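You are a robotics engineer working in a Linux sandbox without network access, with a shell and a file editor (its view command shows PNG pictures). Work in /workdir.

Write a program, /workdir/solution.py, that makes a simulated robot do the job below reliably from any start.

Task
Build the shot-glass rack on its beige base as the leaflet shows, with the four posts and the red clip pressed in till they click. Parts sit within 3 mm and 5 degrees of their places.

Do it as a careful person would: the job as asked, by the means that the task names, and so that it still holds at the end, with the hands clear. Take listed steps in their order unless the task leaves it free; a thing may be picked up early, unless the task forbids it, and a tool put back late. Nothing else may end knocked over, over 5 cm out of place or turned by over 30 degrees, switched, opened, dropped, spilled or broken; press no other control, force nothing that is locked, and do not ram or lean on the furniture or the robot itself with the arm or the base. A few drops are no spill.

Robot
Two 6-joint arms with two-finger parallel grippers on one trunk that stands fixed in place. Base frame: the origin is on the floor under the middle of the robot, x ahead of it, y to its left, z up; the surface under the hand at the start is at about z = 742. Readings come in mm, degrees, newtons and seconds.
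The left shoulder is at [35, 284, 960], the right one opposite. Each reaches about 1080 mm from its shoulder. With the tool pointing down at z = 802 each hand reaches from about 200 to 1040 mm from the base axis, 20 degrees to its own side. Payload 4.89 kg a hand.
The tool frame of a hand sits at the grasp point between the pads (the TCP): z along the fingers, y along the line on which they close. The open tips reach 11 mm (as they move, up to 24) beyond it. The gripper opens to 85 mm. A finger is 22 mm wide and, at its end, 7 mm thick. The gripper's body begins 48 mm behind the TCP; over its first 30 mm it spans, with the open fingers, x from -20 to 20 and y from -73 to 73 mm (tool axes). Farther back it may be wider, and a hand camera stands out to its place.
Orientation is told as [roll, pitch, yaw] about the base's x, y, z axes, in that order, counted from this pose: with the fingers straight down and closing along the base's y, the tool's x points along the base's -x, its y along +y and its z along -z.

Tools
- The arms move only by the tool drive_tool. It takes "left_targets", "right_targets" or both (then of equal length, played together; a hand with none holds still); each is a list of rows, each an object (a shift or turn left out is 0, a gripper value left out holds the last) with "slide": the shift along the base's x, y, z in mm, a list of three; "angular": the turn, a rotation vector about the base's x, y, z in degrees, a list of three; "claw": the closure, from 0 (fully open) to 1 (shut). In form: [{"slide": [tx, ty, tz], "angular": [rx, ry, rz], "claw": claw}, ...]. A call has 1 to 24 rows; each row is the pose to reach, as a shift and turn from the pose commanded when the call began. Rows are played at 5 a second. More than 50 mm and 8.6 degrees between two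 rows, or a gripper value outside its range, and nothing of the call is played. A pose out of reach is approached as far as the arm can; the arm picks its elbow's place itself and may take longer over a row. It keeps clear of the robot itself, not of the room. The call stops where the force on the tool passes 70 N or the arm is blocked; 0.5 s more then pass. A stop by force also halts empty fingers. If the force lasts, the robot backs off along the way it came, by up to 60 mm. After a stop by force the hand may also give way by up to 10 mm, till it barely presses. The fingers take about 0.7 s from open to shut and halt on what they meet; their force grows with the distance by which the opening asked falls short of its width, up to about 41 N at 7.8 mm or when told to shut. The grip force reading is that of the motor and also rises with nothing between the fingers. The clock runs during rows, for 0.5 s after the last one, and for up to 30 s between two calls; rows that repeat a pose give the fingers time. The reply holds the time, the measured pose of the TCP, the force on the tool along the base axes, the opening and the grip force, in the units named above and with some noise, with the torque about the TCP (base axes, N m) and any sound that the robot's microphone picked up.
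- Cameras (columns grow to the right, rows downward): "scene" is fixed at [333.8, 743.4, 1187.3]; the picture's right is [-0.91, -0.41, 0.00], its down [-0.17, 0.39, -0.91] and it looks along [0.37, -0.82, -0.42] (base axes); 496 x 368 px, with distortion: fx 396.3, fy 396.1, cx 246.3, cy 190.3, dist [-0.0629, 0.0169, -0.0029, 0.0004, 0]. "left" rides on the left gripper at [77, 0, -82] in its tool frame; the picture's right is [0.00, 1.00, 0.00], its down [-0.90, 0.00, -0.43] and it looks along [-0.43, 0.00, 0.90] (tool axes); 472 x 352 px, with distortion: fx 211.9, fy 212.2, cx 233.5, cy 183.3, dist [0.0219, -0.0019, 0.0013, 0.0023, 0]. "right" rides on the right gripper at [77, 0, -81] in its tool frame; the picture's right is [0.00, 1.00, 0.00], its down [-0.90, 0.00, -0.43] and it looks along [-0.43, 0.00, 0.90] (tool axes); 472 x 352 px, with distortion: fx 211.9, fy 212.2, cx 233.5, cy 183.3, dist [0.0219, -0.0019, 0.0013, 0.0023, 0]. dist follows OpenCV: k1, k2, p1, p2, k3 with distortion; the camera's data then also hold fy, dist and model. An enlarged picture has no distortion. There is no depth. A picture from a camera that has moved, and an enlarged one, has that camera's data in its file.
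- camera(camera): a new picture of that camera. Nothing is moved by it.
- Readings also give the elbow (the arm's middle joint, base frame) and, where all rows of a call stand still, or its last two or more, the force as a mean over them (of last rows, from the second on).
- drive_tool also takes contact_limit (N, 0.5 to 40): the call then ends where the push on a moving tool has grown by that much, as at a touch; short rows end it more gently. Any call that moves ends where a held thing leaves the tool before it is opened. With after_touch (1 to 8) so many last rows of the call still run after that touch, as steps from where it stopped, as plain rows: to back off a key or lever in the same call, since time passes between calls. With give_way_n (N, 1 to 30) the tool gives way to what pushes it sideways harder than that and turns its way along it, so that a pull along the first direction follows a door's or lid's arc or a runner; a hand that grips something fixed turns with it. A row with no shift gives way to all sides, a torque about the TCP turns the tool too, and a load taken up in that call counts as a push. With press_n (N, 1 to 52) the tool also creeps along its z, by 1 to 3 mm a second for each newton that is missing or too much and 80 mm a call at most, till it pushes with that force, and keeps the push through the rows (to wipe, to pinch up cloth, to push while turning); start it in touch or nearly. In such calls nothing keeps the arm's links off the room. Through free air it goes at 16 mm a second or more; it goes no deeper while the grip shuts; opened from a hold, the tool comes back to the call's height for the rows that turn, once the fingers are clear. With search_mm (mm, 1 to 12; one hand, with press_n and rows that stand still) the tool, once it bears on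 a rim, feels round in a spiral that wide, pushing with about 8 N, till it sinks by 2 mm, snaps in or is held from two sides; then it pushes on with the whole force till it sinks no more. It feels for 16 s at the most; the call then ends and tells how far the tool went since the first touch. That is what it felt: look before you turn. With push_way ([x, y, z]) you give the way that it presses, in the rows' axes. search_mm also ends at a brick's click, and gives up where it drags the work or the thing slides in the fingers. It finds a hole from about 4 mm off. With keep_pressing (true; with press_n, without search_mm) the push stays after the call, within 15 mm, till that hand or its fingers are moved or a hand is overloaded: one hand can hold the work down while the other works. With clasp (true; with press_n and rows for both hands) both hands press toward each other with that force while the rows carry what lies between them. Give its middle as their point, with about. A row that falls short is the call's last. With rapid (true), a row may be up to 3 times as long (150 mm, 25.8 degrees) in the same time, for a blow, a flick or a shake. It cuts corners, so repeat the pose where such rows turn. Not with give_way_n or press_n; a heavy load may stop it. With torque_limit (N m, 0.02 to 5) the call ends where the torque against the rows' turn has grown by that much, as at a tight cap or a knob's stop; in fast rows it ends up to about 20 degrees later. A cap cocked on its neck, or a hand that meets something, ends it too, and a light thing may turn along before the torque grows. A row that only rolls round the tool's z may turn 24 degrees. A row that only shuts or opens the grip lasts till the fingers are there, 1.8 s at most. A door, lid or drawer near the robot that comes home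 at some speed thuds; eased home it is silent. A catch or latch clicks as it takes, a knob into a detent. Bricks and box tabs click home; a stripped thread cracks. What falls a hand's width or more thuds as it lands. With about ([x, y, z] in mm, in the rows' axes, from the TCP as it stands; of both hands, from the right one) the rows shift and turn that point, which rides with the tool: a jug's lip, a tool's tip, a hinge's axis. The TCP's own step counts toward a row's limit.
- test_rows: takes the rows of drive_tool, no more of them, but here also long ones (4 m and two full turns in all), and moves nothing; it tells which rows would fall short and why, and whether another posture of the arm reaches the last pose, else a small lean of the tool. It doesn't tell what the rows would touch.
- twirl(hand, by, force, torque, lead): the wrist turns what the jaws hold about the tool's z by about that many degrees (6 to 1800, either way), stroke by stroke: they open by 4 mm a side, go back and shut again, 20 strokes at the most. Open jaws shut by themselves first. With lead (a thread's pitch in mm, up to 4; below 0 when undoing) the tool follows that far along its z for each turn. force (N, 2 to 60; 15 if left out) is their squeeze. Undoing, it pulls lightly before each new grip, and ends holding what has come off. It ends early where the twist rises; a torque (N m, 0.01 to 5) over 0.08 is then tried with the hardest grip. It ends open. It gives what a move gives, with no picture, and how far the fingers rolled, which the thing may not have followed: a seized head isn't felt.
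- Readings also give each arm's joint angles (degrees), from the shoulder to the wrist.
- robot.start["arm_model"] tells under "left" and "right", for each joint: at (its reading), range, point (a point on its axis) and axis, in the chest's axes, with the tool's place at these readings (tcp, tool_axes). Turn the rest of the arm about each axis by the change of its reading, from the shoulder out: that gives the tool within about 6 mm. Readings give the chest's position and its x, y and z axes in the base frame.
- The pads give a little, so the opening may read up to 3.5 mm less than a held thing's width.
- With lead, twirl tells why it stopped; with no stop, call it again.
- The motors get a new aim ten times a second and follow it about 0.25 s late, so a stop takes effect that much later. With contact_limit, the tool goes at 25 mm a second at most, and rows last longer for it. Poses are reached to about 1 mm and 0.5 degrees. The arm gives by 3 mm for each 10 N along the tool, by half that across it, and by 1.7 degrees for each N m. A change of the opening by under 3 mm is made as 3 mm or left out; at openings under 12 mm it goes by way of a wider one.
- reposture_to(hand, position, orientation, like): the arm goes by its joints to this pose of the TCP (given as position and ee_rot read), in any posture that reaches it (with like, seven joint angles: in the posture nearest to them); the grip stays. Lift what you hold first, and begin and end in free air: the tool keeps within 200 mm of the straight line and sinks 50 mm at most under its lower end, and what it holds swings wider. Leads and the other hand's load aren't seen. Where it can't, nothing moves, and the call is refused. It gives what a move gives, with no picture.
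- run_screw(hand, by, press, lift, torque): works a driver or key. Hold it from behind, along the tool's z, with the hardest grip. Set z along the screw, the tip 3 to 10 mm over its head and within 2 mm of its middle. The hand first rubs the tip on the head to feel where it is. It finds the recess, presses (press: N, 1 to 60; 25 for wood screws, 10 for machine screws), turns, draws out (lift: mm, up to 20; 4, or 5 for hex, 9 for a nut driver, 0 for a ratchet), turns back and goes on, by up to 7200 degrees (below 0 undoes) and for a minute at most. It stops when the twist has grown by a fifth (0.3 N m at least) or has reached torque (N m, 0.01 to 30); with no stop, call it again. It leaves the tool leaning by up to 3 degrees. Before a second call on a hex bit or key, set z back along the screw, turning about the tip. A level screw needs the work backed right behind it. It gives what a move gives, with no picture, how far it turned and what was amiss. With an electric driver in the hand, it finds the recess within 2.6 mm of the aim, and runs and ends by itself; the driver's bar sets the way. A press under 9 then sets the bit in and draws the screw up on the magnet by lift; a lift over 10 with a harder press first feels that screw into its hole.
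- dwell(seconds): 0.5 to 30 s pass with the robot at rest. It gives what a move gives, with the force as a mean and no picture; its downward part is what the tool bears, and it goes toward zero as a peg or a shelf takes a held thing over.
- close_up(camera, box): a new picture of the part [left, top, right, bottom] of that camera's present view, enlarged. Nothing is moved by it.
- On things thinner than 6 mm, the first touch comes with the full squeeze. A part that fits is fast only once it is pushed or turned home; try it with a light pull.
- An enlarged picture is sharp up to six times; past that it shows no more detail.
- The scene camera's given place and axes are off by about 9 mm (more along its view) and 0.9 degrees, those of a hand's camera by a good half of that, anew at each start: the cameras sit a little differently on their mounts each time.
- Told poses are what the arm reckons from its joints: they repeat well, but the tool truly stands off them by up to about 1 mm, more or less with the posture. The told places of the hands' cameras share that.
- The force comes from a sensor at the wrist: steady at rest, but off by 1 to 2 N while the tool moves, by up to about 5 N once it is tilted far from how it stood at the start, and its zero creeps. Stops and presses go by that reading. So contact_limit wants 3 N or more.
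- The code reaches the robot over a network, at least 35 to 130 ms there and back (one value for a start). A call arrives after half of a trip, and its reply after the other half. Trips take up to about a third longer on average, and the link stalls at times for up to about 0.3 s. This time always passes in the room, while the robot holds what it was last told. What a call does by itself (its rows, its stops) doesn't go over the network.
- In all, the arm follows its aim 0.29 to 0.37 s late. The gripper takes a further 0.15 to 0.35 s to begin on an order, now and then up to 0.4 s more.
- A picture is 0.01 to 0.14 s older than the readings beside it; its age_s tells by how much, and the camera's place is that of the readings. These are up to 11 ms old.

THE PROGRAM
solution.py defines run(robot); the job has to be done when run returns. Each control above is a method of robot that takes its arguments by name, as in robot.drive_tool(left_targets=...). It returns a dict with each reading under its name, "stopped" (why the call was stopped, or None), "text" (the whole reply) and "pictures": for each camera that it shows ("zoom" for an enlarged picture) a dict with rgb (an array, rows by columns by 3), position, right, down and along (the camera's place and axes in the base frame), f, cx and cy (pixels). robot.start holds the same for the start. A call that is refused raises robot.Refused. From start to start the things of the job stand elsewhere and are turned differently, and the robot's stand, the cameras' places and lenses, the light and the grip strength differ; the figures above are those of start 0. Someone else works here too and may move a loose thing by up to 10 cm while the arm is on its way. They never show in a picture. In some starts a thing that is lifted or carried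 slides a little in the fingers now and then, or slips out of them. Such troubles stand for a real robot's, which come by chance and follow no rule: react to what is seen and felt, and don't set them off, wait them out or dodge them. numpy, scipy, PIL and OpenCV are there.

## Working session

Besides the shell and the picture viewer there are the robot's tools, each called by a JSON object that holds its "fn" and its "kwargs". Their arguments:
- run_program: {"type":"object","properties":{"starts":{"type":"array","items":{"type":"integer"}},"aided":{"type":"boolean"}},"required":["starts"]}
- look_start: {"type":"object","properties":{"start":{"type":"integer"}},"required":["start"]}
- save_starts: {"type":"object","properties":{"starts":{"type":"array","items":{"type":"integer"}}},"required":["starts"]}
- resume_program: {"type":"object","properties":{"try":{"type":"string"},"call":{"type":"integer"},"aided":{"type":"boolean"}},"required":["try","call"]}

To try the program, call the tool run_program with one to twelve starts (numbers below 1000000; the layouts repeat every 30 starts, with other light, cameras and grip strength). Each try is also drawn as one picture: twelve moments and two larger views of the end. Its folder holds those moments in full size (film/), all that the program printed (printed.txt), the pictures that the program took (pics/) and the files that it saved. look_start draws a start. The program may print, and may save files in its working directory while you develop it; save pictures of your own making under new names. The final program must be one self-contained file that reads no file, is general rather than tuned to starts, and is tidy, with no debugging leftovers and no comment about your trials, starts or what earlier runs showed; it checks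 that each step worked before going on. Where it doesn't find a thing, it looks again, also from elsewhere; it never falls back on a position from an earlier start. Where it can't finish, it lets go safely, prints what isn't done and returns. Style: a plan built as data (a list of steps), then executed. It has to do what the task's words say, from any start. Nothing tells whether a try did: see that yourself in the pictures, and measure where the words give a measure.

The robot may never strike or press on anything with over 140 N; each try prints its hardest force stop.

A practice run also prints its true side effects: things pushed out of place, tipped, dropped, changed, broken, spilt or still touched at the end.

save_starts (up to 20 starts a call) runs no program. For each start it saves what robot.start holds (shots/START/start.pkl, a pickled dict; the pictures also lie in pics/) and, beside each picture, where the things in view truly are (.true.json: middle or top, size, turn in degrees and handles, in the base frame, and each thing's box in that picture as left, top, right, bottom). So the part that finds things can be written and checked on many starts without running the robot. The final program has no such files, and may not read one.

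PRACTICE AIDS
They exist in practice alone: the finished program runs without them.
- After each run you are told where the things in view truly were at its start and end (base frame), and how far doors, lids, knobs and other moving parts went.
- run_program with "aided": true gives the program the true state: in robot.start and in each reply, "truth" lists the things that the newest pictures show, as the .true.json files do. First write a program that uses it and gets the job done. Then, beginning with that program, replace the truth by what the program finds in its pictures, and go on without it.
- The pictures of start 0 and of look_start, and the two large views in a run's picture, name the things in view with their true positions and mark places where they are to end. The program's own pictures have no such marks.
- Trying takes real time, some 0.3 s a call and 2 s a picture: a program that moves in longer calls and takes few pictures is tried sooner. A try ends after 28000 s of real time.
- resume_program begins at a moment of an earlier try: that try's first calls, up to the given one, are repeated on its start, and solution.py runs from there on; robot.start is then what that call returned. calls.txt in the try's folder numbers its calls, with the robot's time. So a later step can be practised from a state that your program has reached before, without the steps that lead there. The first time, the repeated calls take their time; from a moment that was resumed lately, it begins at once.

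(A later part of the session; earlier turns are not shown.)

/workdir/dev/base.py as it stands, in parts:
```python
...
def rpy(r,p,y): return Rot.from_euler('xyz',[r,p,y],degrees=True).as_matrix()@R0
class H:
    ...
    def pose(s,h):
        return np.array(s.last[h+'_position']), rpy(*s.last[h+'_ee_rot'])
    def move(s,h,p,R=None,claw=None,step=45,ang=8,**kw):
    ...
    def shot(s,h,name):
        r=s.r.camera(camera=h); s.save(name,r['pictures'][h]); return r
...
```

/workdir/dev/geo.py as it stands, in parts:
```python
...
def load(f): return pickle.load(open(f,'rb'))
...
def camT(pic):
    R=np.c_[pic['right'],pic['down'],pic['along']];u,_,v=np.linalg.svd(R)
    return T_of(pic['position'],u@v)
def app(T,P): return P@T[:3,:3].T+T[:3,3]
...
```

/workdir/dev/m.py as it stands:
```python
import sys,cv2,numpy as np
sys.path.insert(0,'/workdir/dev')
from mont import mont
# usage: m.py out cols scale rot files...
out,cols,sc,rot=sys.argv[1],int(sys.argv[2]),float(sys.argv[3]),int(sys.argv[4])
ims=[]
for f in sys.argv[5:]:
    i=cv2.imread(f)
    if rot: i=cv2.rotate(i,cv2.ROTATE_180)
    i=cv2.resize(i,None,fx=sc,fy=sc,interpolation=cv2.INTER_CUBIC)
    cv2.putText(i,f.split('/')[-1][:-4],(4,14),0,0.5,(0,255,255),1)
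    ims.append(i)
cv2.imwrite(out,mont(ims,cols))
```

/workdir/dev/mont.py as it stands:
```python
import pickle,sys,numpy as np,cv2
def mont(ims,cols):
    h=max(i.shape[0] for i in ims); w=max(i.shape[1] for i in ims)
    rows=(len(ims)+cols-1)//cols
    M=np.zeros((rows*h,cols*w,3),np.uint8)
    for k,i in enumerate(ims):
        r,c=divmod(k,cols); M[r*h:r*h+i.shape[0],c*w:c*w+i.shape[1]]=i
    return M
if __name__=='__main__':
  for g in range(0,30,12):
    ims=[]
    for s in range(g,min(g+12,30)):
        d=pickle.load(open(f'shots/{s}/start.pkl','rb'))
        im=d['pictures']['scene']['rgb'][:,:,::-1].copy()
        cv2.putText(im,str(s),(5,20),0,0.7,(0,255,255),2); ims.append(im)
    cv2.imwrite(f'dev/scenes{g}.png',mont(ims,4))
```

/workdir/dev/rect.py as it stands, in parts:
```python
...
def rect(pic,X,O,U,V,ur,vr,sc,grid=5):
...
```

View /workdir/dev/v.png

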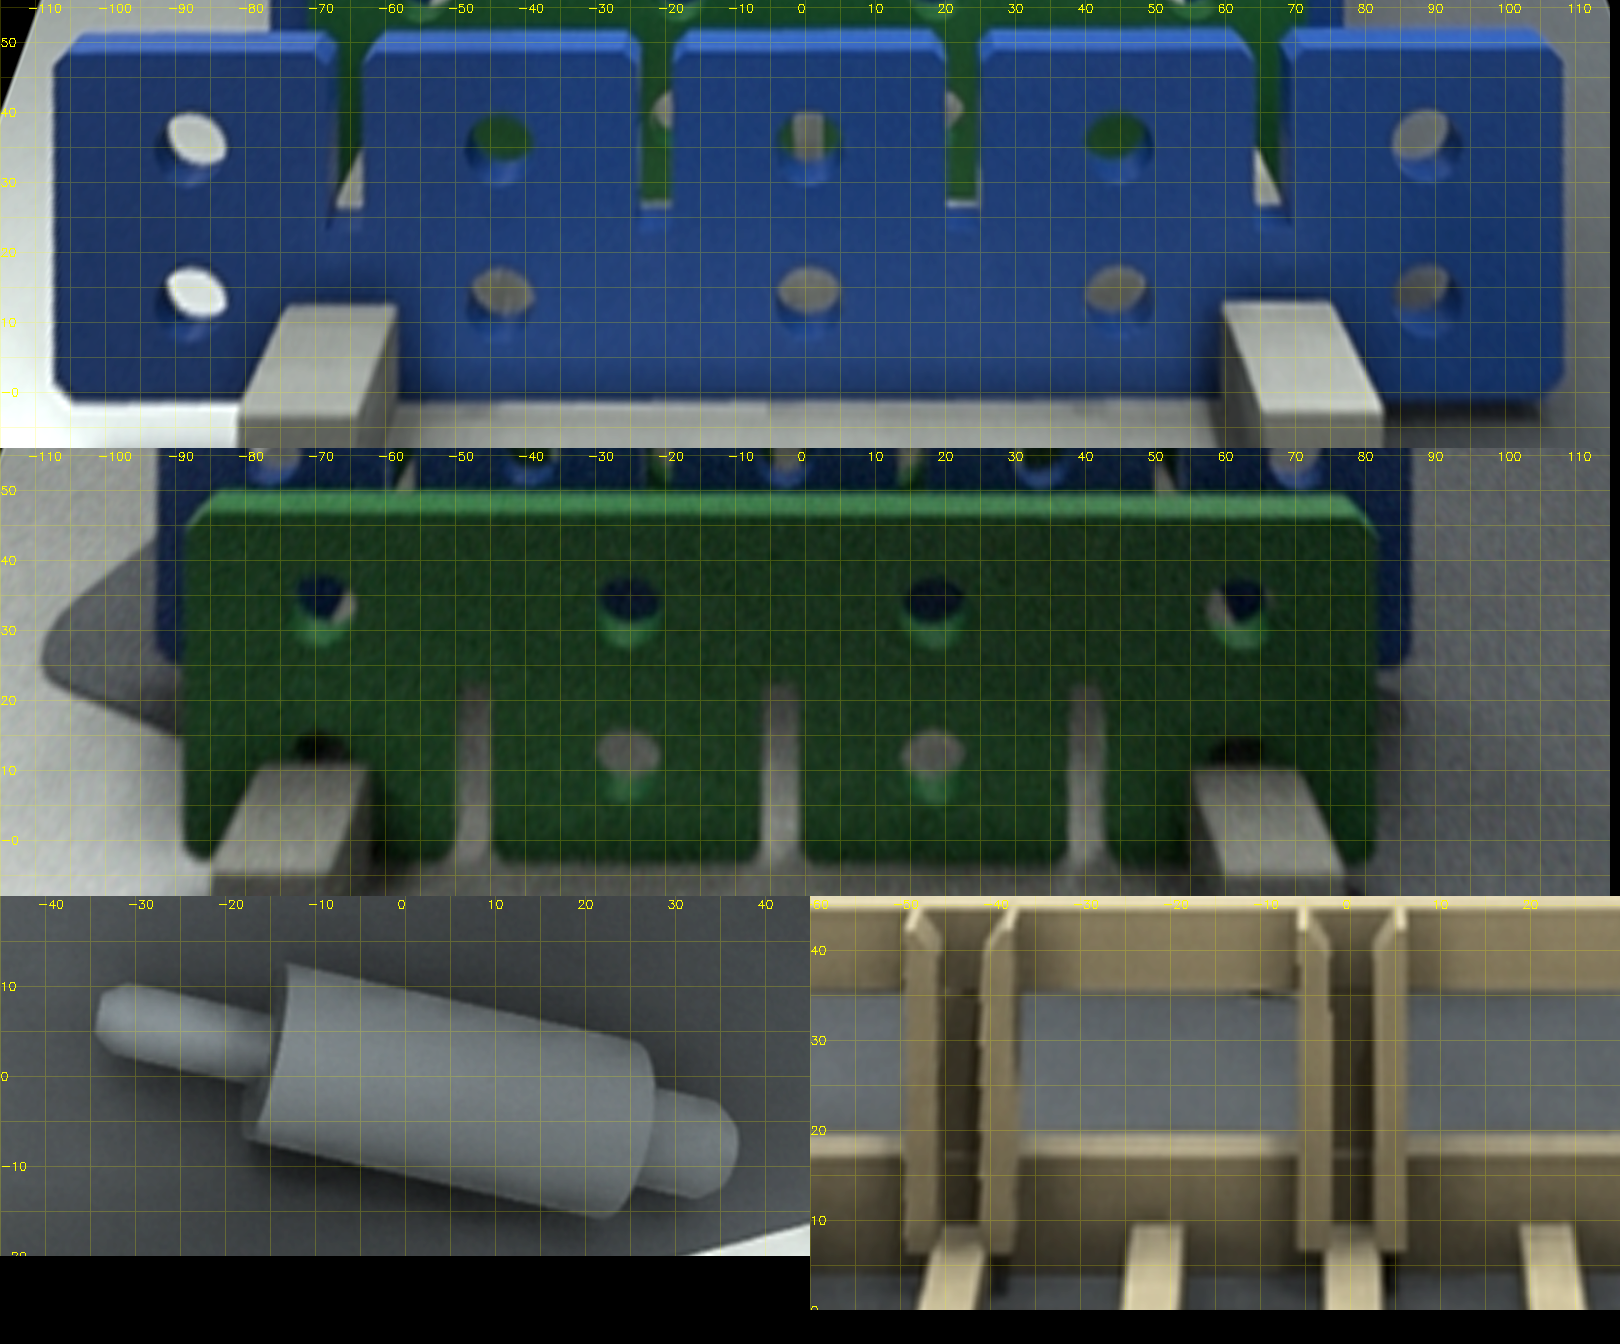

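```bash
cd /workdir; cat > dev/m3.py <<'E'
import sys; sys.path.insert(0,'dev')
from rect import *
X,B=pickle.load(open('dev/cal0.pkl','rb'));L=lambda n:load(f'runs/005_start0/{n}.pkl')
Z=np.array([0,0,1.])
def ax(d): a=np.radians(d);return np.array([np.cos(a),np.sin(a),0]),np.array([-np.sin(a),np.cos(a),0])
def tri(obs):
    A=np.zeros((3,3));b=np.zeros(3);R=[]
    for n,(u,v) in obs:
        p=L(n);T=camT(p)@X;u=471-((u+.5)/1.3-.5);v=p['rgb'].shape[0]-1-((v+.5)/1.3-.5)
        d=T[:3,:3]@[(u-p['cx'])/p['f'],(v-p['cy'])/p['f'],1];d/=np.linalg.norm(d);Q=np.eye(3)-np.outer(d,d);A+=Q;b+=Q@T[:3,3];R.append((Q,T[:3,3]))
    x=np.linalg.solve(A,b);return x.round(1),[round(np.linalg.norm(Q@(x-c)),2) for Q,c in R]
print('block top near-left',tri([('clip0',(424,197)),('clip2',(1650-1228,197)),('clip3',(322,617-456))]))
print('block top near-right',tri([('clip0',(586,232)),('clip2',(1805-1228,212)),('clip3',(388,557-456))]))
print('block bot near-left',tri([('clip0',(418,232)),('clip2',(1647-1228,255)),('clip3',(320,658-456))]))
print('block top far-left',tri([('clip0',(441,131)),('clip3',(264,593-456))]))
print('fin top left',tri([('clip0',(456,108)),('clip2',(1666-1228,98)),('clip3',(295,528-456))]))
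U,N=ax(62)
i1=rect(L('post1'),X,[855,216,751],U,N,(-45,45),(-20,20),9)
U,N=ax(-6)
i2=rect(L('r1z'),X,[684,162,749],U,N,(-140,-80),(-20,20),9)
U,N=ax(-3)
i3=rect(L('r0z'),X,[630,237,757],U,N,(-120,-60),(-20,20),9)
i4=rect(L('r0z'),X,np.array([630,237,741])+11*N,U,Z,(-120,-60),(-10,30),9)
i5=rect(L('tab0'),X,app(B,np.array([[0,-103,0.]]))[0],B[:3,0],Z,(-25,25),(5,45),9)
i6=rect(L('tab1'),X,app(B,np.array([[0,-101,28.]]))[0],B[:3,0],B[:3,1],(-25,25),(-20,20),9)
cv2.imwrite('dev/v.png',mont([mont([i1,i2],2),mont([i3,i4,i5],3),i6],1))
E
python3 dev/m3.py
```

```text
block top near-left (array([ 857.4, -154.3,  756. ]), [np.float64(0.56), np.float64(0.89), np.float64(1.06)])
block top near-right (array([ 848.8, -188.5,  756.6]), [np.float64(0.02), np.float64(1.07), np.float64(1.08)])
block bot near-left (array([ 857.4, -155. ,  740.4]), [np.float64(0.22), np.float64(0.34), np.float64(0.24)])
block top far-left (array([ 876.3, -160. ,  754.6]), [np.float64(0.3), np.float64(0.3)])
fin top left (array([ 866.2, -158. ,  778.2]), [np.float64(0.49), np.float64(0.37), np.float64(0.33)])
```

View /workdir/dev/v.png

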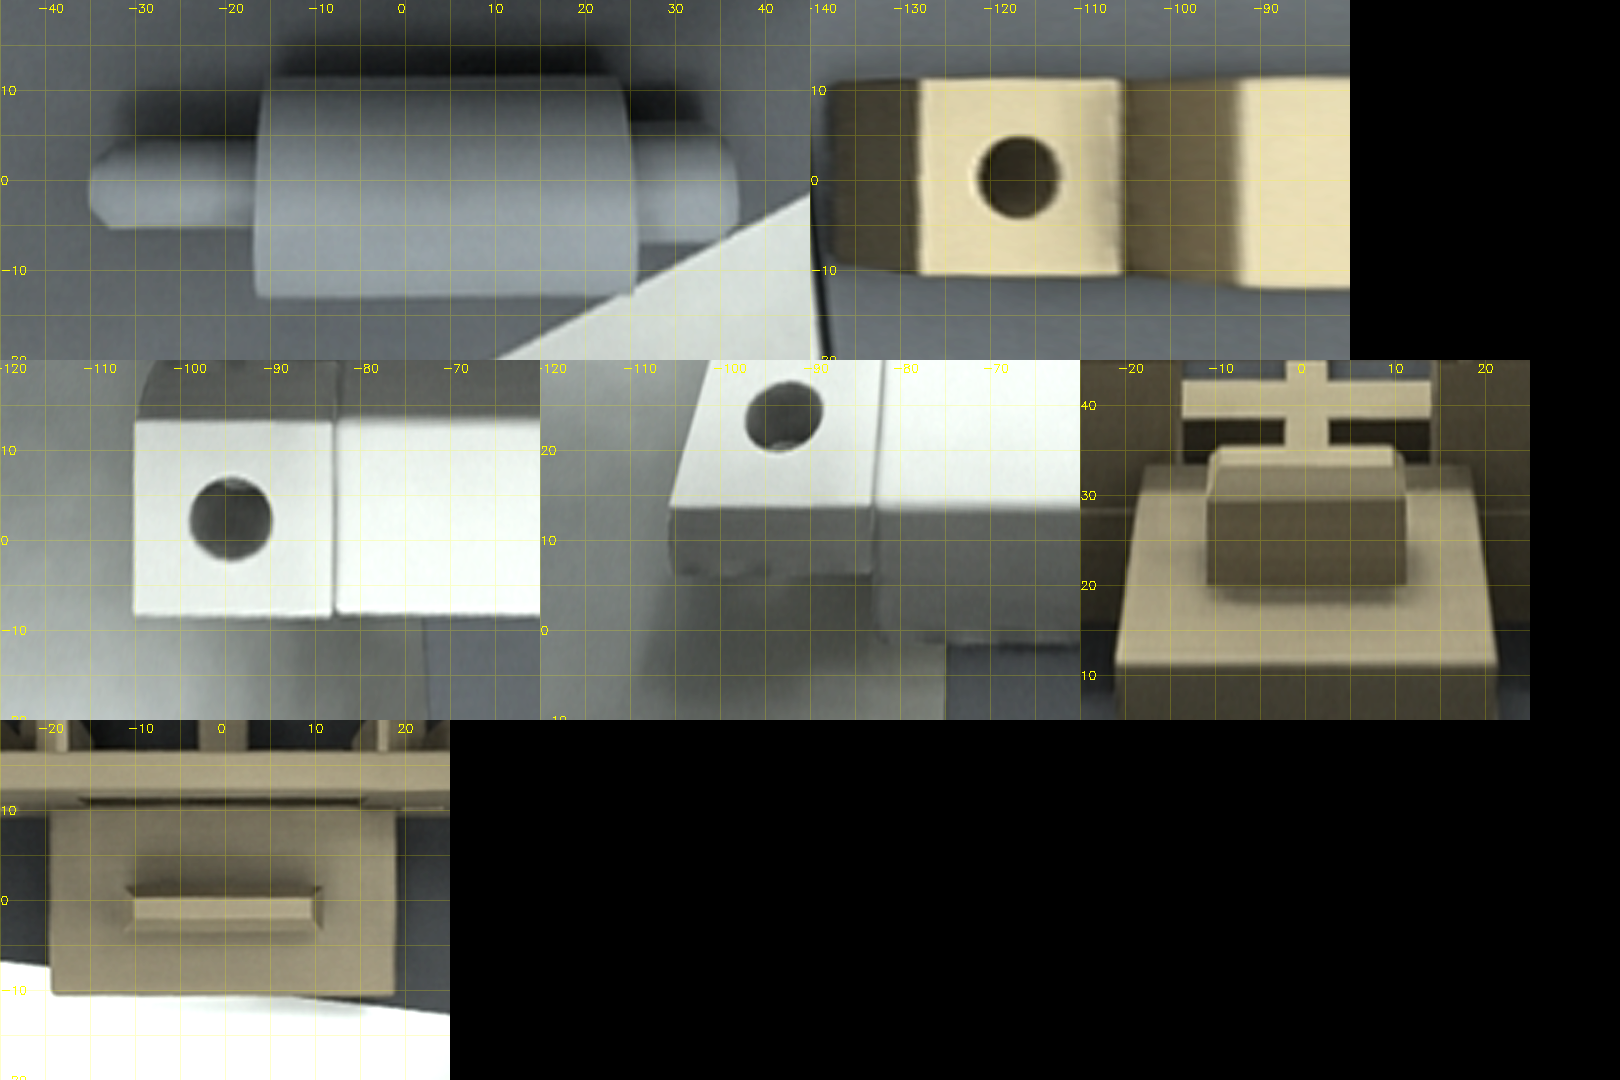

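```bash
cd /workdir; cat >> dev/base.py <<'E'
def both(h,tl,tr,claw=None):
    P={}
    for hand,t in(('left',tl),('right',tr)):
        p0,Rc=h.pose(hand); p,R=t if t else (p0,Rc)
        P[hand]=(np.array(p,float)-p0,Rot.from_matrix(R@Rc.T).as_rotvec(degrees=True))
    n=max(1,*[int(np.ceil(max(np.linalg.norm(d)/48,np.linalg.norm(v)/8.4))) for d,v in P.values()]);k=0
    while k<n:
        m=min(22,n-k)
        a={hand+'_targets':[dict(slide=list(d*min(i+1,m)/n),angular=list(v*min(i+1,m)/n)) for i in range(m+2)] for hand,(d,v) in P.items()}
        h.last=h.r.drive_tool(**a);k+=m
        if h.last['stopped']: print('STOP',h.last['stopped'])
E
cat dev/base.py > solution.py; cat >> solution.py <<'E'
def run(robot):
    h=H(robot); out=[]; truth={}
    def snap(hand,tag):
        r=robot.camera(camera=hand); out.append((tag,hand,r['pictures'][hand],{k:v for k,v in r.items() if k not in('pictures','text')}))
        for t in r.get('truth') or []: truth[(t['name'],tuple(t['centre']))]=t
    for t in robot.start['truth']: truth[(t['name'],tuple(t['centre']))]=t
    V=rpy(0,0,0)
    for x,yl,yr in[(530,390,-130),(790,390,-130),(790,130,-390),(530,130,-390)]:
        both(h,([x,yl,1040],V),([x,yr,1040],V)); snap('left','survey'); snap('right','survey')
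    b=[t for t in truth.values() if 'base' in t['name']][0]; c=np.array(b['centre'])
    for hand,g in(('left',1),('right',-1)):
        park=([450,-g*480,1040],V)
        for yaw,pitch,dist in[(-g*90,0,290),(0,25,290),(g*60,0,290)]:
            R=rpy(0,pitch,yaw); a=np.radians(12); cam=c-R@np.array([-np.sin(a),0,np.cos(a)])*dist
            t=(cam-R@np.array([77,0,-82]),R)
            both(h,*((t,park) if g>0 else (park,t))); snap(hand,'cal')
    pickle.dump(dict(out=out,truth=list(truth.values()),start={k:v for k,v in robot.start.items()}),open('survey.pkl','wb'))
E
```

```text
(no output)
```

{"fn": "run_program", "kwargs": {"starts": [1,2,3], "aided": true}}

```text
start 1: the program ran to its end; ended at 30 s after 24 calls; force stops 0; side effects: none; picture: runs/006_start1/film.png
truly, at the start (base frame, mm): glass rack base middle [548.0, -14.0, 762.0], turned -90.0 degrees; long divider middle [616.0, -225.0, 771.0], turned -14.0 degrees; long divider middle [600.0, -291.0, 771.0], turned -14.0 degrees; long divider middle [576.0, -390.0, 771.0], turned -14.0 degrees; short divider middle [608.0, -258.0, 771.0], turned -14.0 degrees; short divider middle [592.0, -324.0, 771.0], turned -14.0 degrees; short divider middle [584.0, -357.0, 771.0], turned -14.0 degrees; short divider middle [568.0, -423.0, 771.0], turned -14.0 degrees; long rail middle [626.0, 176.0, 749.0], turned 0.0 degrees; short rail middle [597.0, 225.0, 749.0], turned 3.0 degrees; long rail middle [613.0, 271.0, 749.0], turned -1.0 degrees; short rail middle [510.0, 324.0, 749.0], turned -5.0 degrees; corner post middle [750.0, -149.0, 751.0], turned 44.0 degrees; corner post middle [761.0, -99.0, 751.0], turned -176.0 degrees; corner post middle [765.0, 231.0, 751.0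], turned 95.0 degrees; corner post middle [723.0, -43.0, 783.0], turned -81.0 degrees
truly, at the end (base frame, mm): glass rack base middle [548.0, -14.0, 762.0], turned -90.0 degrees; long divider middle [616.0, -225.0, 771.0], turned -14.0 degrees; long divider middle [600.0, -291.0, 771.0], turned -14.0 degrees; long divider middle [576.0, -390.0, 771.0], turned -14.0 degrees; short divider middle [608.0, -258.0, 771.0], turned -14.0 degrees; short divider middle [592.0, -324.0, 771.0], turned -14.0 degrees; short divider middle [584.0, -357.0, 771.0], turned -14.0 degrees; short divider middle [568.0, -423.0, 771.0], turned -14.0 degrees; long rail middle [626.0, 176.0, 749.0], turned 0.0 degrees; short rail middle [597.0, 225.0, 749.0], turned 3.0 degrees; long rail middle [613.0, 271.0, 749.0], turned -1.0 degrees; short rail middle [510.0, 324.0, 749.0], turned -5.0 degrees; corner post middle [750.0, -149.0, 751.0], turned 44.0 degrees; corner post middle [761.0, -99.0, 751.0], turned -176.0 degrees; corner post middle [765.0, 231.0, 751.0], turned 95.0 degrees; corner post middle [723.0, -43.0, 783.0], turned -81.0 degrees

start 2: the program ran to its end; ended at 30 s after 24 calls; force stops 0; side effects: none; picture: runs/006_start2/film.png
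truly, at the start (base frame, mm): glass rack base middle [554.0, 102.0, 762.0], turned -8.0 degrees; long divider middle [581.0, -59.0, 771.0], turned 2.0 degrees; long divider middle [582.0, -127.0, 771.0], turned 2.0 degrees; long divider middle [585.0, -229.0, 771.0], turned 2.0 degrees; short divider middle [582.0, -93.0, 771.0], turned 2.0 degrees; short divider middle [583.0, -161.0, 771.0], turned 2.0 degrees; short divider middle [584.0, -195.0, 771.0], turned 2.0 degrees; short divider middle [586.0, -263.0, 771.0], turned 2.0 degrees; long rail middle [543.0, 319.0, 749.0], turned -2.0 degrees; short rail middle [605.0, 373.0, 749.0], turned 0.0 degrees; long rail middle [586.0, 420.0, 749.0], turned 2.0 degrees; short rail middle [682.0, 469.0, 749.0], turned 0.0 degrees; corner post middle [788.0, 291.0, 751.0], turned 25.0 degrees; corner post middle [638.0, 257.0, 751.0], turned -1.0 degrees; corner post middle [758.0, -65.0, 751.0], turned 126.0 degrees; corner post middle [813.0, 402.0, 750.0], turned -10.0 degrees
truly, at the end (base frame, mm): glass rack base middle [554.0, 102.0, 762.0], turned -8.0 degrees; long divider middle [581.0, -59.0, 771.0], turned 2.0 degrees; long divider middle [582.0, -127.0, 771.0], turned 2.0 degrees; long divider middle [585.0, -229.0, 771.0], turned 2.0 degrees; short divider middle [582.0, -93.0, 771.0], turned 2.0 degrees; short divider middle [583.0, -161.0, 771.0], turned 2.0 degrees; short divider middle [584.0, -195.0, 771.0], turned 2.0 degrees; short divider middle [586.0, -263.0, 771.0], turned 2.0 degrees; long rail middle [543.0, 319.0, 749.0], turned -2.0 degrees; short rail middle [605.0, 373.0, 749.0], turned 0.0 degrees; long rail middle [586.0, 420.0, 749.0], turned 2.0 degrees; short rail middle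 [682.0, 469.0, 749.0], turned 0.0 degrees; corner post middle [788.0, 291.0, 751.0], turned 25.0 degrees; corner post middle [638.0, 257.0, 751.0], turned -1.0 degrees; corner post middle [758.0, -65.0, 751.0], turned 126.0 degrees; corner post middle [813.0, 402.0, 750.0], turned -10.0 degrees

start 3: the program ran to its end; ended at 30 s after 24 calls; force stops 0; side effects: none; picture: runs/006_start3/film.png
truly, at the start (base frame, mm): glass rack base middle [565.0, 3.0, 762.0], turned -85.0 degrees; long divider middle [502.0, -236.0, 771.0], turned 35.0 degrees; long divider middle [540.0, -292.0, 771.0], turned 35.0 degrees; long divider middle [598.0, -376.0, 771.0], turned 35.0 degrees; short divider middle [521.0, -264.0, 771.0], turned 35.0 degrees; short divider middle [560.0, -320.0, 771.0], turned 35.0 degrees; short divider middle [579.0, -348.0, 771.0], turned 35.0 degrees; short divider middle [618.0, -404.0, 771.0], turned 35.0 degrees; long rail middle [565.0, 173.0, 749.0], turned 179.0 degrees; short rail middle [605.0, 223.0, 749.0], turned 0.0 degrees; long rail middle [579.0, 267.0, 749.0], turned 2.0 degrees; short rail middle [576.0, 328.0, 749.0], turned -6.0 degrees; corner post middle [733.0, 214.0, 751.0], turned -100.0 degrees; corner post middle [749.0, 54.0, 783.0], turned -94.0 degrees; corner post middle [745.0, 4.0, 783.0], turned -94.0 degrees; corner post middle [744.0, -86.0, 751.0], turned 170.0 degrees
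truly, at the end (base frame, mm): glass rack base middle [565.0, 3.0, 762.0], turned -85.0 degrees; long divider middle [502.0, -236.0, 771.0], turned 35.0 degrees; long divider middle [540.0, -292.0, 771.0], turned 35.0 degrees; long divider middle [598.0, -376.0, 771.0], turned 35.0 degrees; short divider middle [521.0, -264.0, 771.0], turned 35.0 degrees; short divider middle [560.0, -320.0, 771.0], turned 35.0 degrees; short divider middle [579.0, -348.0, 771.0], turned 35.0 degrees; short divider middle [618.0, -404.0, 771.0], turned 35.0 degrees; long rail middle [565.0, 173.0, 749.0], turned 179.0 degrees; short rail middle [605.0, 223.0, 749.0], turned 0.0 degrees; long rail middle [579.0, 267.0, 749.0], turned 2.0 degrees; short rail middle [576.0, 328.0, 749.0], turned -6.0 degrees; corner post middle [733.0, 214.0, 751.0], turned -100.0 degrees; corner post middle [749.0, 54.0, 783.0], turned -94.0 degrees; corner post middle [745.0, 4.0, 783.0], turned -94.0 degrees; corner post middle [744.0, -86.0, 751.0], turned 170.0 degrees
```

```bash
cd /workdir; cat > dev/vs.py <<'E'
import sys; sys.path.insert(0,'dev')
from geo import *; from mont import mont
d=load(sys.argv[1]+'/survey.pkl')
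ims=[cv2.rotate(o[2]['rgb'][:,:,::-1],cv2.ROTATE_180) for o in d['out']]
cv2.imwrite('dev/v.png',mont([ims[i] for i in (2,4,3,5,0,6,1,7,8,9,10,12)],4))
E
python3 dev/vs.py runs/006_start2; python3 - <<'E'
import sys; sys.path.insert(0,'dev')
from geo import *; from mont import mont
ims=[]
for s in range(30):
    d=load(f'shots/{s}/start.pkl'); best=None
    for c,p in d['pictures'].items():
        im=p['rgb'].astype(float); m=((im[...,0]>2.2*im[...,1])&(im[...,0]>2.2*im[...,2])&(im[...,0]>50)).astype(np.uint8)
        n,l,st,ce=cv2.connectedComponentsWithStats(m)
        for k in range(1,n):
            T=camT(p);r=T[:3,:3]@[(ce[k][0]-p['cx'])/p['f'],(ce[k][1]-p['cy'])/p['f'],1];P=T[:3,3]+r*(755-T[2,3])/r[2]
            if -520<P[1]<250 and 400<P[0]<1000 and (best is None or st[k,4]>best[0]): best=(st[k,4],p,ce[k],P,c)
    if best:
        c=cv2.getRectSubPix(best[1]['rgb'][:,:,::-1].copy(),(48,48),tuple(best[2]));c=cv2.resize(c,None,fx=3,fy=3,interpolation=cv2.INTER_CUBIC)
        if best[4]!='scene': c=cv2.rotate(c,cv2.ROTATE_180)
        cv2.putText(c,f'{s} {best[3][0]:.0f},{best[3][1]:.0f}',(2,12),0,.45,(0,255,255),1);ims.append(c)
cv2.imwrite('dev/v2.png',mont(ims,10))
E
```

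```text
(no output)
```

View /workdir/dev/v.png

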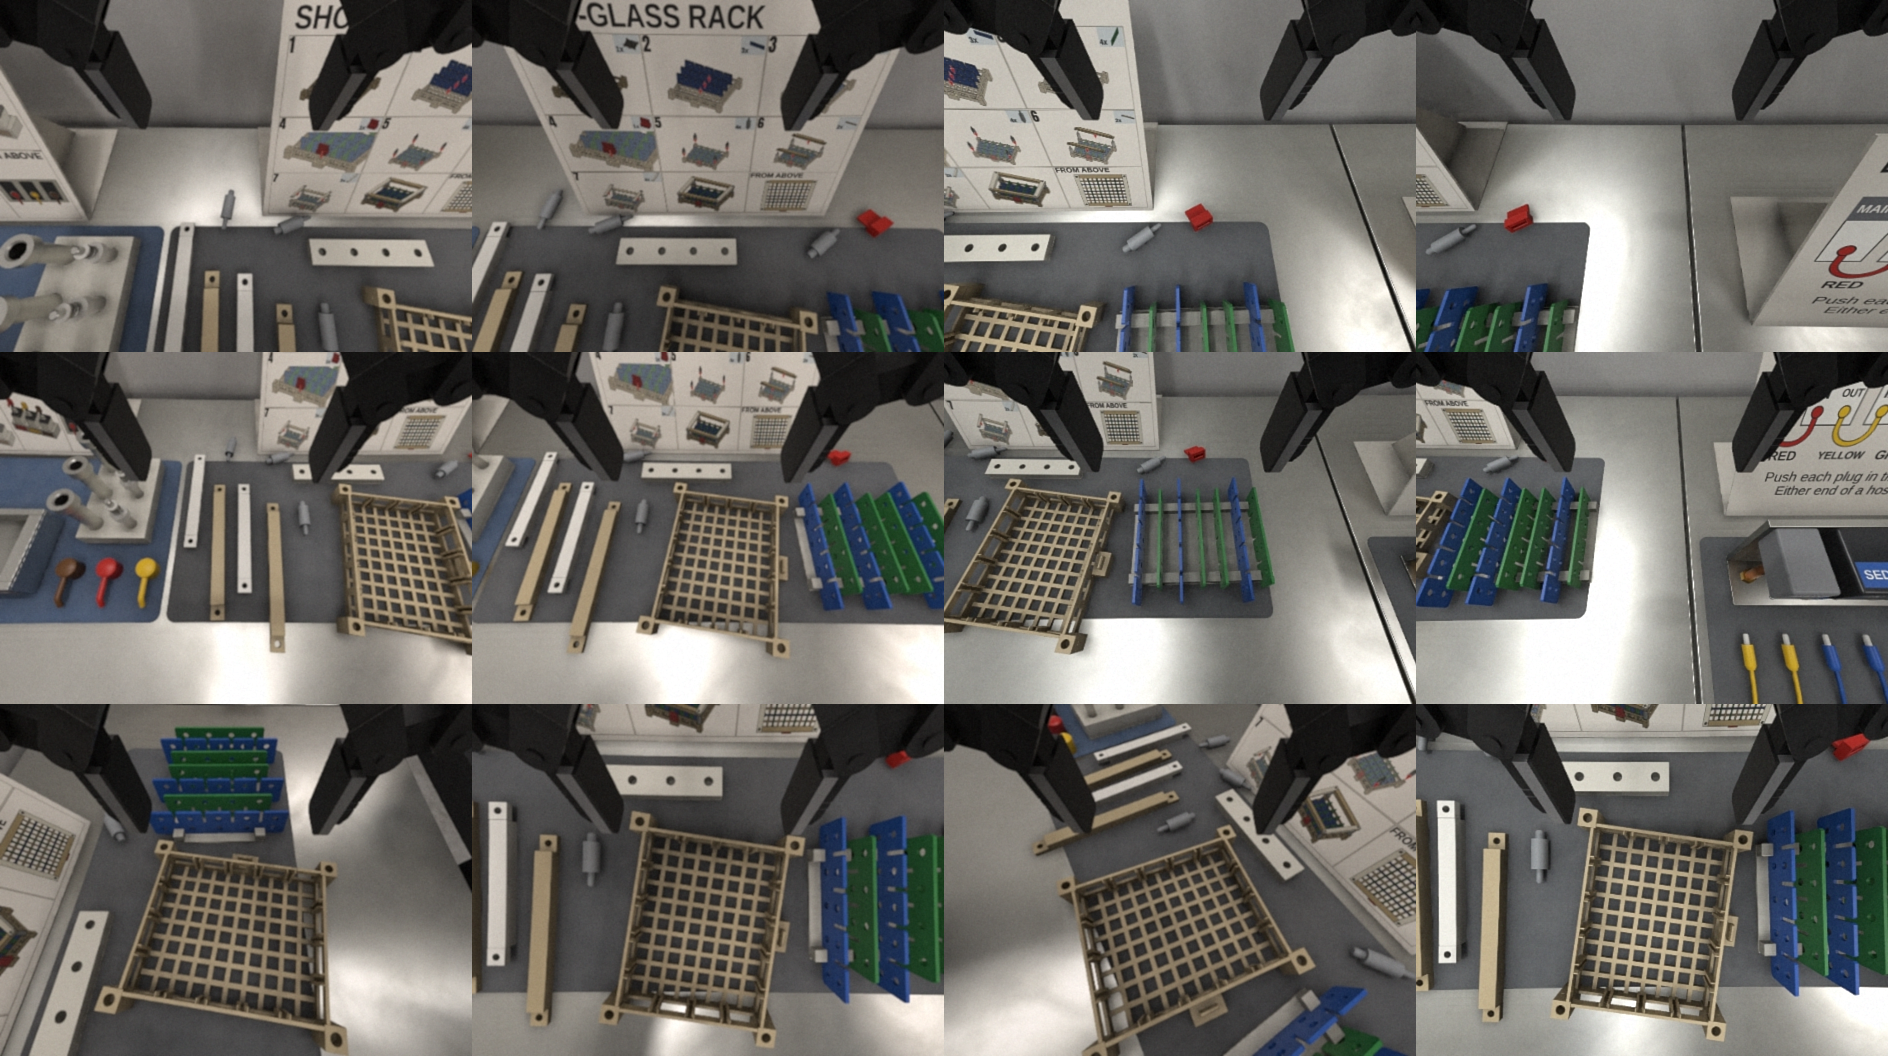

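View /workdir/dev/v2.png

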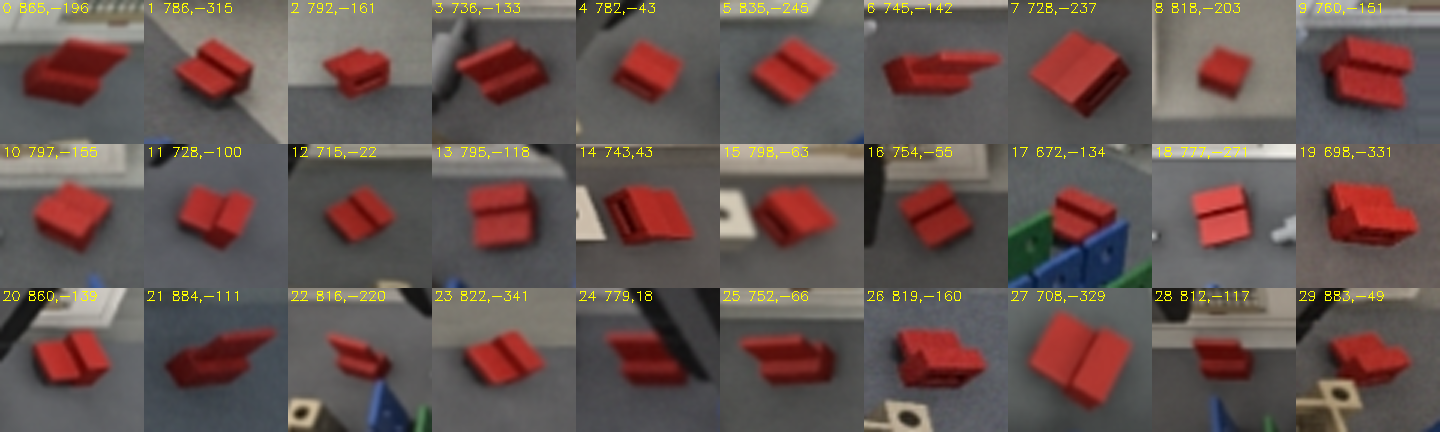

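```bash
cd /workdir
cat dev/base.py > solution.py; cat >> solution.py <<'E'
def run(robot):
    h=H(robot)
    both(h,([500,110,900],rpy(0,0,0)),([500,-200,930],rpy(0,-64.5,90)))
    for g in(0,.53,.77,1):
        r=robot.drive_tool(left_targets=[dict(claw=g)]*3);h.last=r;print(g,r['left_finger_gap'],r['left_grasp_force'],r['t'])
    both(h,([500,110,950],rpy(0,0,90)),None)
    for i,g in enumerate((1,.53,0)):
        r=robot.drive_tool(left_targets=[dict(claw=g)]*3);h.last=r;print(g,r['left_finger_gap'],r['left_grasp_force'],r['t'])
        r=h.shot('right',f'g{i}');pickle.dump({k:v for k,v in r.items() if k!='pictures'},open(f'g{i}r.pkl','wb'));h.shot('left',f'own{i}')
    both(h,([500,110,950],rpy(0,0,0)),None)
    r=h.shot('right',f'g3');pickle.dump({k:v for k,v in r.items() if k!='pictures'},open(f'g3r.pkl','wb'))
    both(h,([470,110,800],rpy(0,0,0)),([500,-300,1000],rpy(0,0,0)))
    for g in(1,.77,.53,0):
        h.move('left',[470,110,775],claw=g);h.last=robot.drive_tool(left_targets=[dict(claw=g)]*3)
        r=h.move('left',[470,110,745],step=2,contact_limit=4);print(g,r['left_position'],r['left_force'],r['left_finger_gap'],r['t'])
        if g==1: print(r['text'])
    h.move('left',[470,110,900],claw=.6);h.move('right',[500,-300,1000],claw=.6)
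    # handover: tools 90 degrees apart
    A=rpy(0,45,90);B=rpy(0,45,-90);c=np.array([480,0,880.])
    both(h,(c-A[:,2]*12,A),(c-B[:,2]*100,B));print(h.last['text'])
    for d in(70,50,35,25):
        r=h.move('right',c-B[:,2]*d,B,step=5,contact_limit=5);print(d,r['right_position'],c-B[:,2]*d,r['right_force'],r['text'].split('\n')[0:1],r['text'].split('\n')[-1])
    h.shot('right','h0');h.shot('left','h1');h.shot('scene','h2')
E
```

```text
(no output)
```

{"fn": "run_program", "kwargs": {"starts": [0], "aided": true}}

```text
start 0: the program ran to its end; ended at 64 s after 40 calls; force stops 0; side effects: none; picture: runs/007_start0/film.png
truly, at the start (base frame, mm): glass rack base middle [663.0, -22.0, 762.0], turned -83.0 degrees; long divider middle [627.0, -228.0, 771.0], turned 21.0 degrees; long divider middle [651.0, -291.0, 771.0], turned 21.0 degrees; long divider middle [687.0, -386.0, 771.0], turned 21.0 degrees; short divider middle [639.0, -259.0, 771.0], turned 21.0 degrees; short divider middle [663.0, -323.0, 771.0], turned 21.0 degrees; short divider middle [675.0, -355.0, 771.0], turned 21.0 degrees; short divider middle [699.0, -418.0, 771.0], turned 21.0 degrees; long rail middle [684.0, 162.0, 749.0], turned -6.0 degrees; short rail middle [630.0, 237.0, 749.0], turned -3.0 degrees; long rail middle [716.0, 283.0, 749.0], turned 0.0 degrees; short rail middle [639.0, 341.0, 749.0], turned 1.0 degrees; corner post middle [848.0, 84.0, 783.0], turned -91.0 degrees; corner post middle [847.0, 34.0, 783.0], turned -91.0 degrees; corner post middle [855.0, 216.0, 751.0], turned 62.0 degrees; corner post middle [846.0, -66.0, 783.0], turned -91.0 degrees
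truly, at the end (base frame, mm): glass rack base middle [663.0, -22.0, 762.0], turned -83.0 degrees; long divider middle [627.0, -228.0, 771.0], turned 21.0 degrees; long divider middle [651.0, -291.0, 771.0], turned 21.0 degrees; long divider middle [687.0, -386.0, 771.0], turned 21.0 degrees; short divider middle [639.0, -259.0, 771.0], turned 21.0 degrees; short divider middle [663.0, -323.0, 771.0], turned 21.0 degrees; short divider middle [675.0, -355.0, 771.0], turned 21.0 degrees; short divider middle [699.0, -418.0, 771.0], turned 21.0 degrees; long rail middle [684.0, 162.0, 749.0], turned -6.0 degrees; short rail middle [630.0, 237.0, 749.0], turned -3.0 degrees; long rail middle [716.0, 283.0, 749.0], turned 0.0 degrees; short rail middle [639.0, 341.0, 749.0], turned 1.0 degrees; corner post middle [848.0, 84.0, 783.0], turned -91.0 degrees; corner post middle [847.0, 34.0, 783.0], turned -91.0 degrees; corner post middle [855.0, 216.0, 751.0], turned 62.0 degrees; corner post middle [846.0, -66.0, 783.0], turned -91.0 degrees
ar along as the tool got
STOP stopped in row 8 (left hand): the force on the tool changed by as much as was asked; the commanded pose now lies on the row's line, as far along as the tool got
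0.77 [470.5, 109.7, 764.2] [0.7, -0.1, 1.2] 20.0 38.2
STOP stopped in row 9 (left hand): the force on the tool changed by as much as was asked; the commanded pose now lies on the row's line, as far along as the tool got
0.53 [469.5, 110.4, 762.5] [0.1, -0.4, 0.5] 40.0 43.6
STOP stopped in row 14 (left hand): the force on the tool changed by as much as was asked; the commanded pose now lies on the row's line, as far along as the tool got
0 [470.2, 109.4, 750.6] [0.0, -0.3, 1.1] 85.1 50.1
t: 57.2
left_position: [479.7, 8.4, 888.0]
left_ee_rot: [0.0, 45.1, 90.1]
left_force: [-1.9, -0.2, 1.4]
left_mean force: [-1.9, -0.48, 1.48]
left_ft_torque: [0.17, -0.1, 0.21]
left_finger_gap: 34.3
left_grasp_force: 0.1
left_joint angles: [13.7, 20.1, 0.0, 125.5, 159.0, 46.6, 109.1]
left_elbow: [200.0, 378.8, 1359.1]
right_position: [479.5, -70.3, 950.5]
right_ee_rot: [0.0, 45.1, -90.1]
right_force: [1.9, -0.3, -0.8]
right_mean force: [2.01, 0.15, -0.47]
right_ft_torque: [0.13, 0.22, 0.15]
right_finger_gap: 34.3
right_grasp_force: 0.0
right_joint angles: [5.9, 7.1, 0.0, 126.6, 139.7, 45.2, 98.5]
right_elbow: [111.1, -407.9, 1382.1]
left joints allow a turn about the tool's z of: [280.0, -60.0]
right joints allow a turn about the tool's z of: [70.0, -270.0]
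chest position: [0.0, 0.0, 960.1]
chest axes: [[1.0, 0.0, 0.0], [0.0, 1.0, 0.0], [0.0, 0.0, 1.0]]
70 [479.9, -49.8, 929.2] [480.         -49.49747468 929.49747468] [1.2, -1.3, -0.2] ['t: 59.2'] chest axes: [[1.0, 0.0, 0.0], [0.0, 1.0, 0.0], [0.0, 0.0, 1.0]]
50 [480.3, -35.4, 915.3] [480.         -35.35533906 915.35533906] [2.0, -0.2, -0.9] ['t: 61.0'] chest axes: [[1.0, 0.0, 0.0], [0.0, 1.0, 0.0], [0.0, 0.0, 1.0]]
35 [479.7, -24.4, 904.7] [480.         -24.74873734 904.74873734] [1.4, 0.1, -1.3] ['t: 62.4'] chest axes: [[1.0, 0.0, 0.0], [0.0, 1.0, 0.0], [0.0, 0.0, 1.0]]
STOP stopped in row 2 (right hand): the force on the tool changed by as much as was asked (hand on the other arm); the commanded pose now lies on the row's line, as far along as the tool got
25 [480.5, -23.3, 903.8] [480.         -17.67766953 897.67766953] [1.1, -0.9, -0.4] ['t: 63.5'] stopped in row 2 (right hand): the force on the tool changed by as much as was asked (hand on the other arm); the commanded pose now lies on the row's line, as far along as the tool got
```

```bash
cd /workdir; grep -v '^left\|^right\|^chest' runs/007_start0/printed.txt | cut -c1-150 | head -16; cat > dev/m4.py <<'E'
import sys; sys.path.insert(0,'dev')
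from rect import *
R0=np.diag([-1.,1,-1]);ims=[]
for i in range(4):
    p=load(f'runs/007_start0/g{i}.pkl');r=load(f'runs/007_start0/g{i}r.pkl')
    p['rgb']=(255*(p['rgb']/255.)**.55).astype(np.uint8)
    R=Rot.from_euler('xyz',r['left_ee_rot'],degrees=True).as_matrix()@R0
    ims.append(rect(p,np.eye(4),r['left_position'],R[:,1] if i<3 else R[:,0],-R[:,2],(-85,85) if i<3 else (-60,125),(-35,200),2.6,10))
cv2.imwrite('dev/v.png',mont([mont(ims,4),mont([cv2.rotate(cv2.imread(f'runs/007_start0/{n}.png'),cv2.ROTATE_180) for n in('own0','own1','h0')]+[cv2.imread('runs/007_start0/h2.png')[:352,:472]],4)],1))
E
python3 dev/m4.py
```

```text
0 85.1 0.0 5.1
0.53 40.5 0.0 7.1
0.77 19.6 0.1 9.1
1 0.0 29.3 10.8
1 0.0 28.5 15.6
0.53 40.0 0.0 17.8
0 85.1 0.1 20.0
STOP stopped in row 8 (left hand): the force on the tool changed by as much as was asked; the commanded pose now lies on the row's line, as far along 
1 [470.1, 109.8, 763.9] [0.0, 0.0, 0.6] 0.0 33.0
t: 33.0
stopped in row 8 (left hand): the force on the tool changed by as much as was asked; the commanded pose now lies on the row's line, as far along as th
STOP stopped in row 8 (left hand): the force on the tool changed by as much as was asked; the commanded pose now lies on the row's line, as far along 
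0.77 [470.5, 109.7, 764.2] [0.7, -0.1, 1.2] 20.0 38.2
STOP stopped in row 9 (left hand): the force on the tool changed by as much as was asked; the commanded pose now lies on the row's line, as far along 
0.53 [469.5, 110.4, 762.5] [0.1, -0.4, 0.5] 40.0 43.6
STOP stopped in row 14 (left hand): the force on the tool changed by as much as was asked; the commanded pose now lies on the row's line, as far alongTraceback (most recent call last):
  File "/workdir/dev/m4.py", line 7, in <module>
    R=Rot.from_euler('xyz',r['left_ee_rot'],degrees=True).as_matrix()@R0
                           ~^^^^^^^^^^^^^^^
KeyError: 'left_ee_rot'
```

View /workdir/dev/v.png

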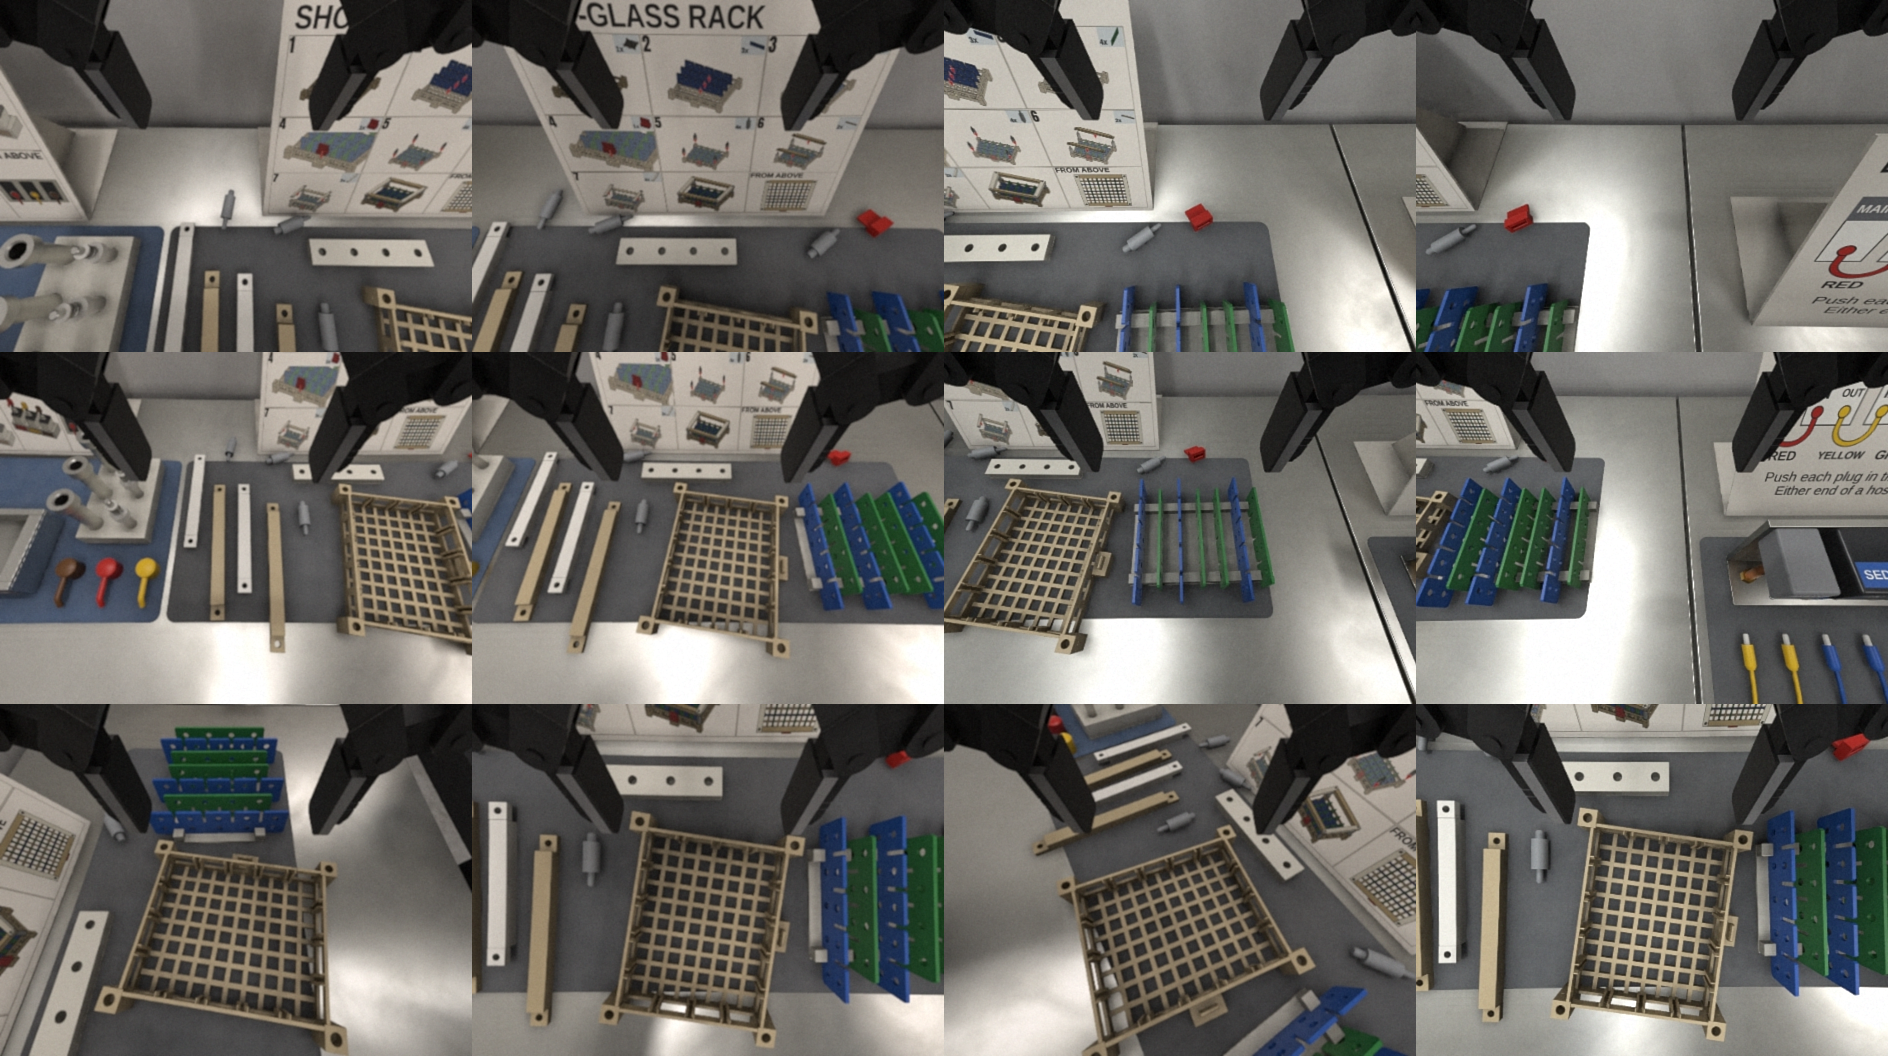

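```bash
cd /workdir; sed -i "s/r=load(f'runs\/007_start0\/g{i}r.pkl')/r={'left_position':[500,110,950],'left_ee_rot':[0,0,90 if i<3 else 0]}/" dev/m4.py; python3 dev/m4.py && python3 -c "
import pickle;print(pickle.load(open('runs/007_start0/g0r.pkl','rb')).keys())"
```

```text
dict_keys(['stopped', 'text', 'taken', 'truth'])
```

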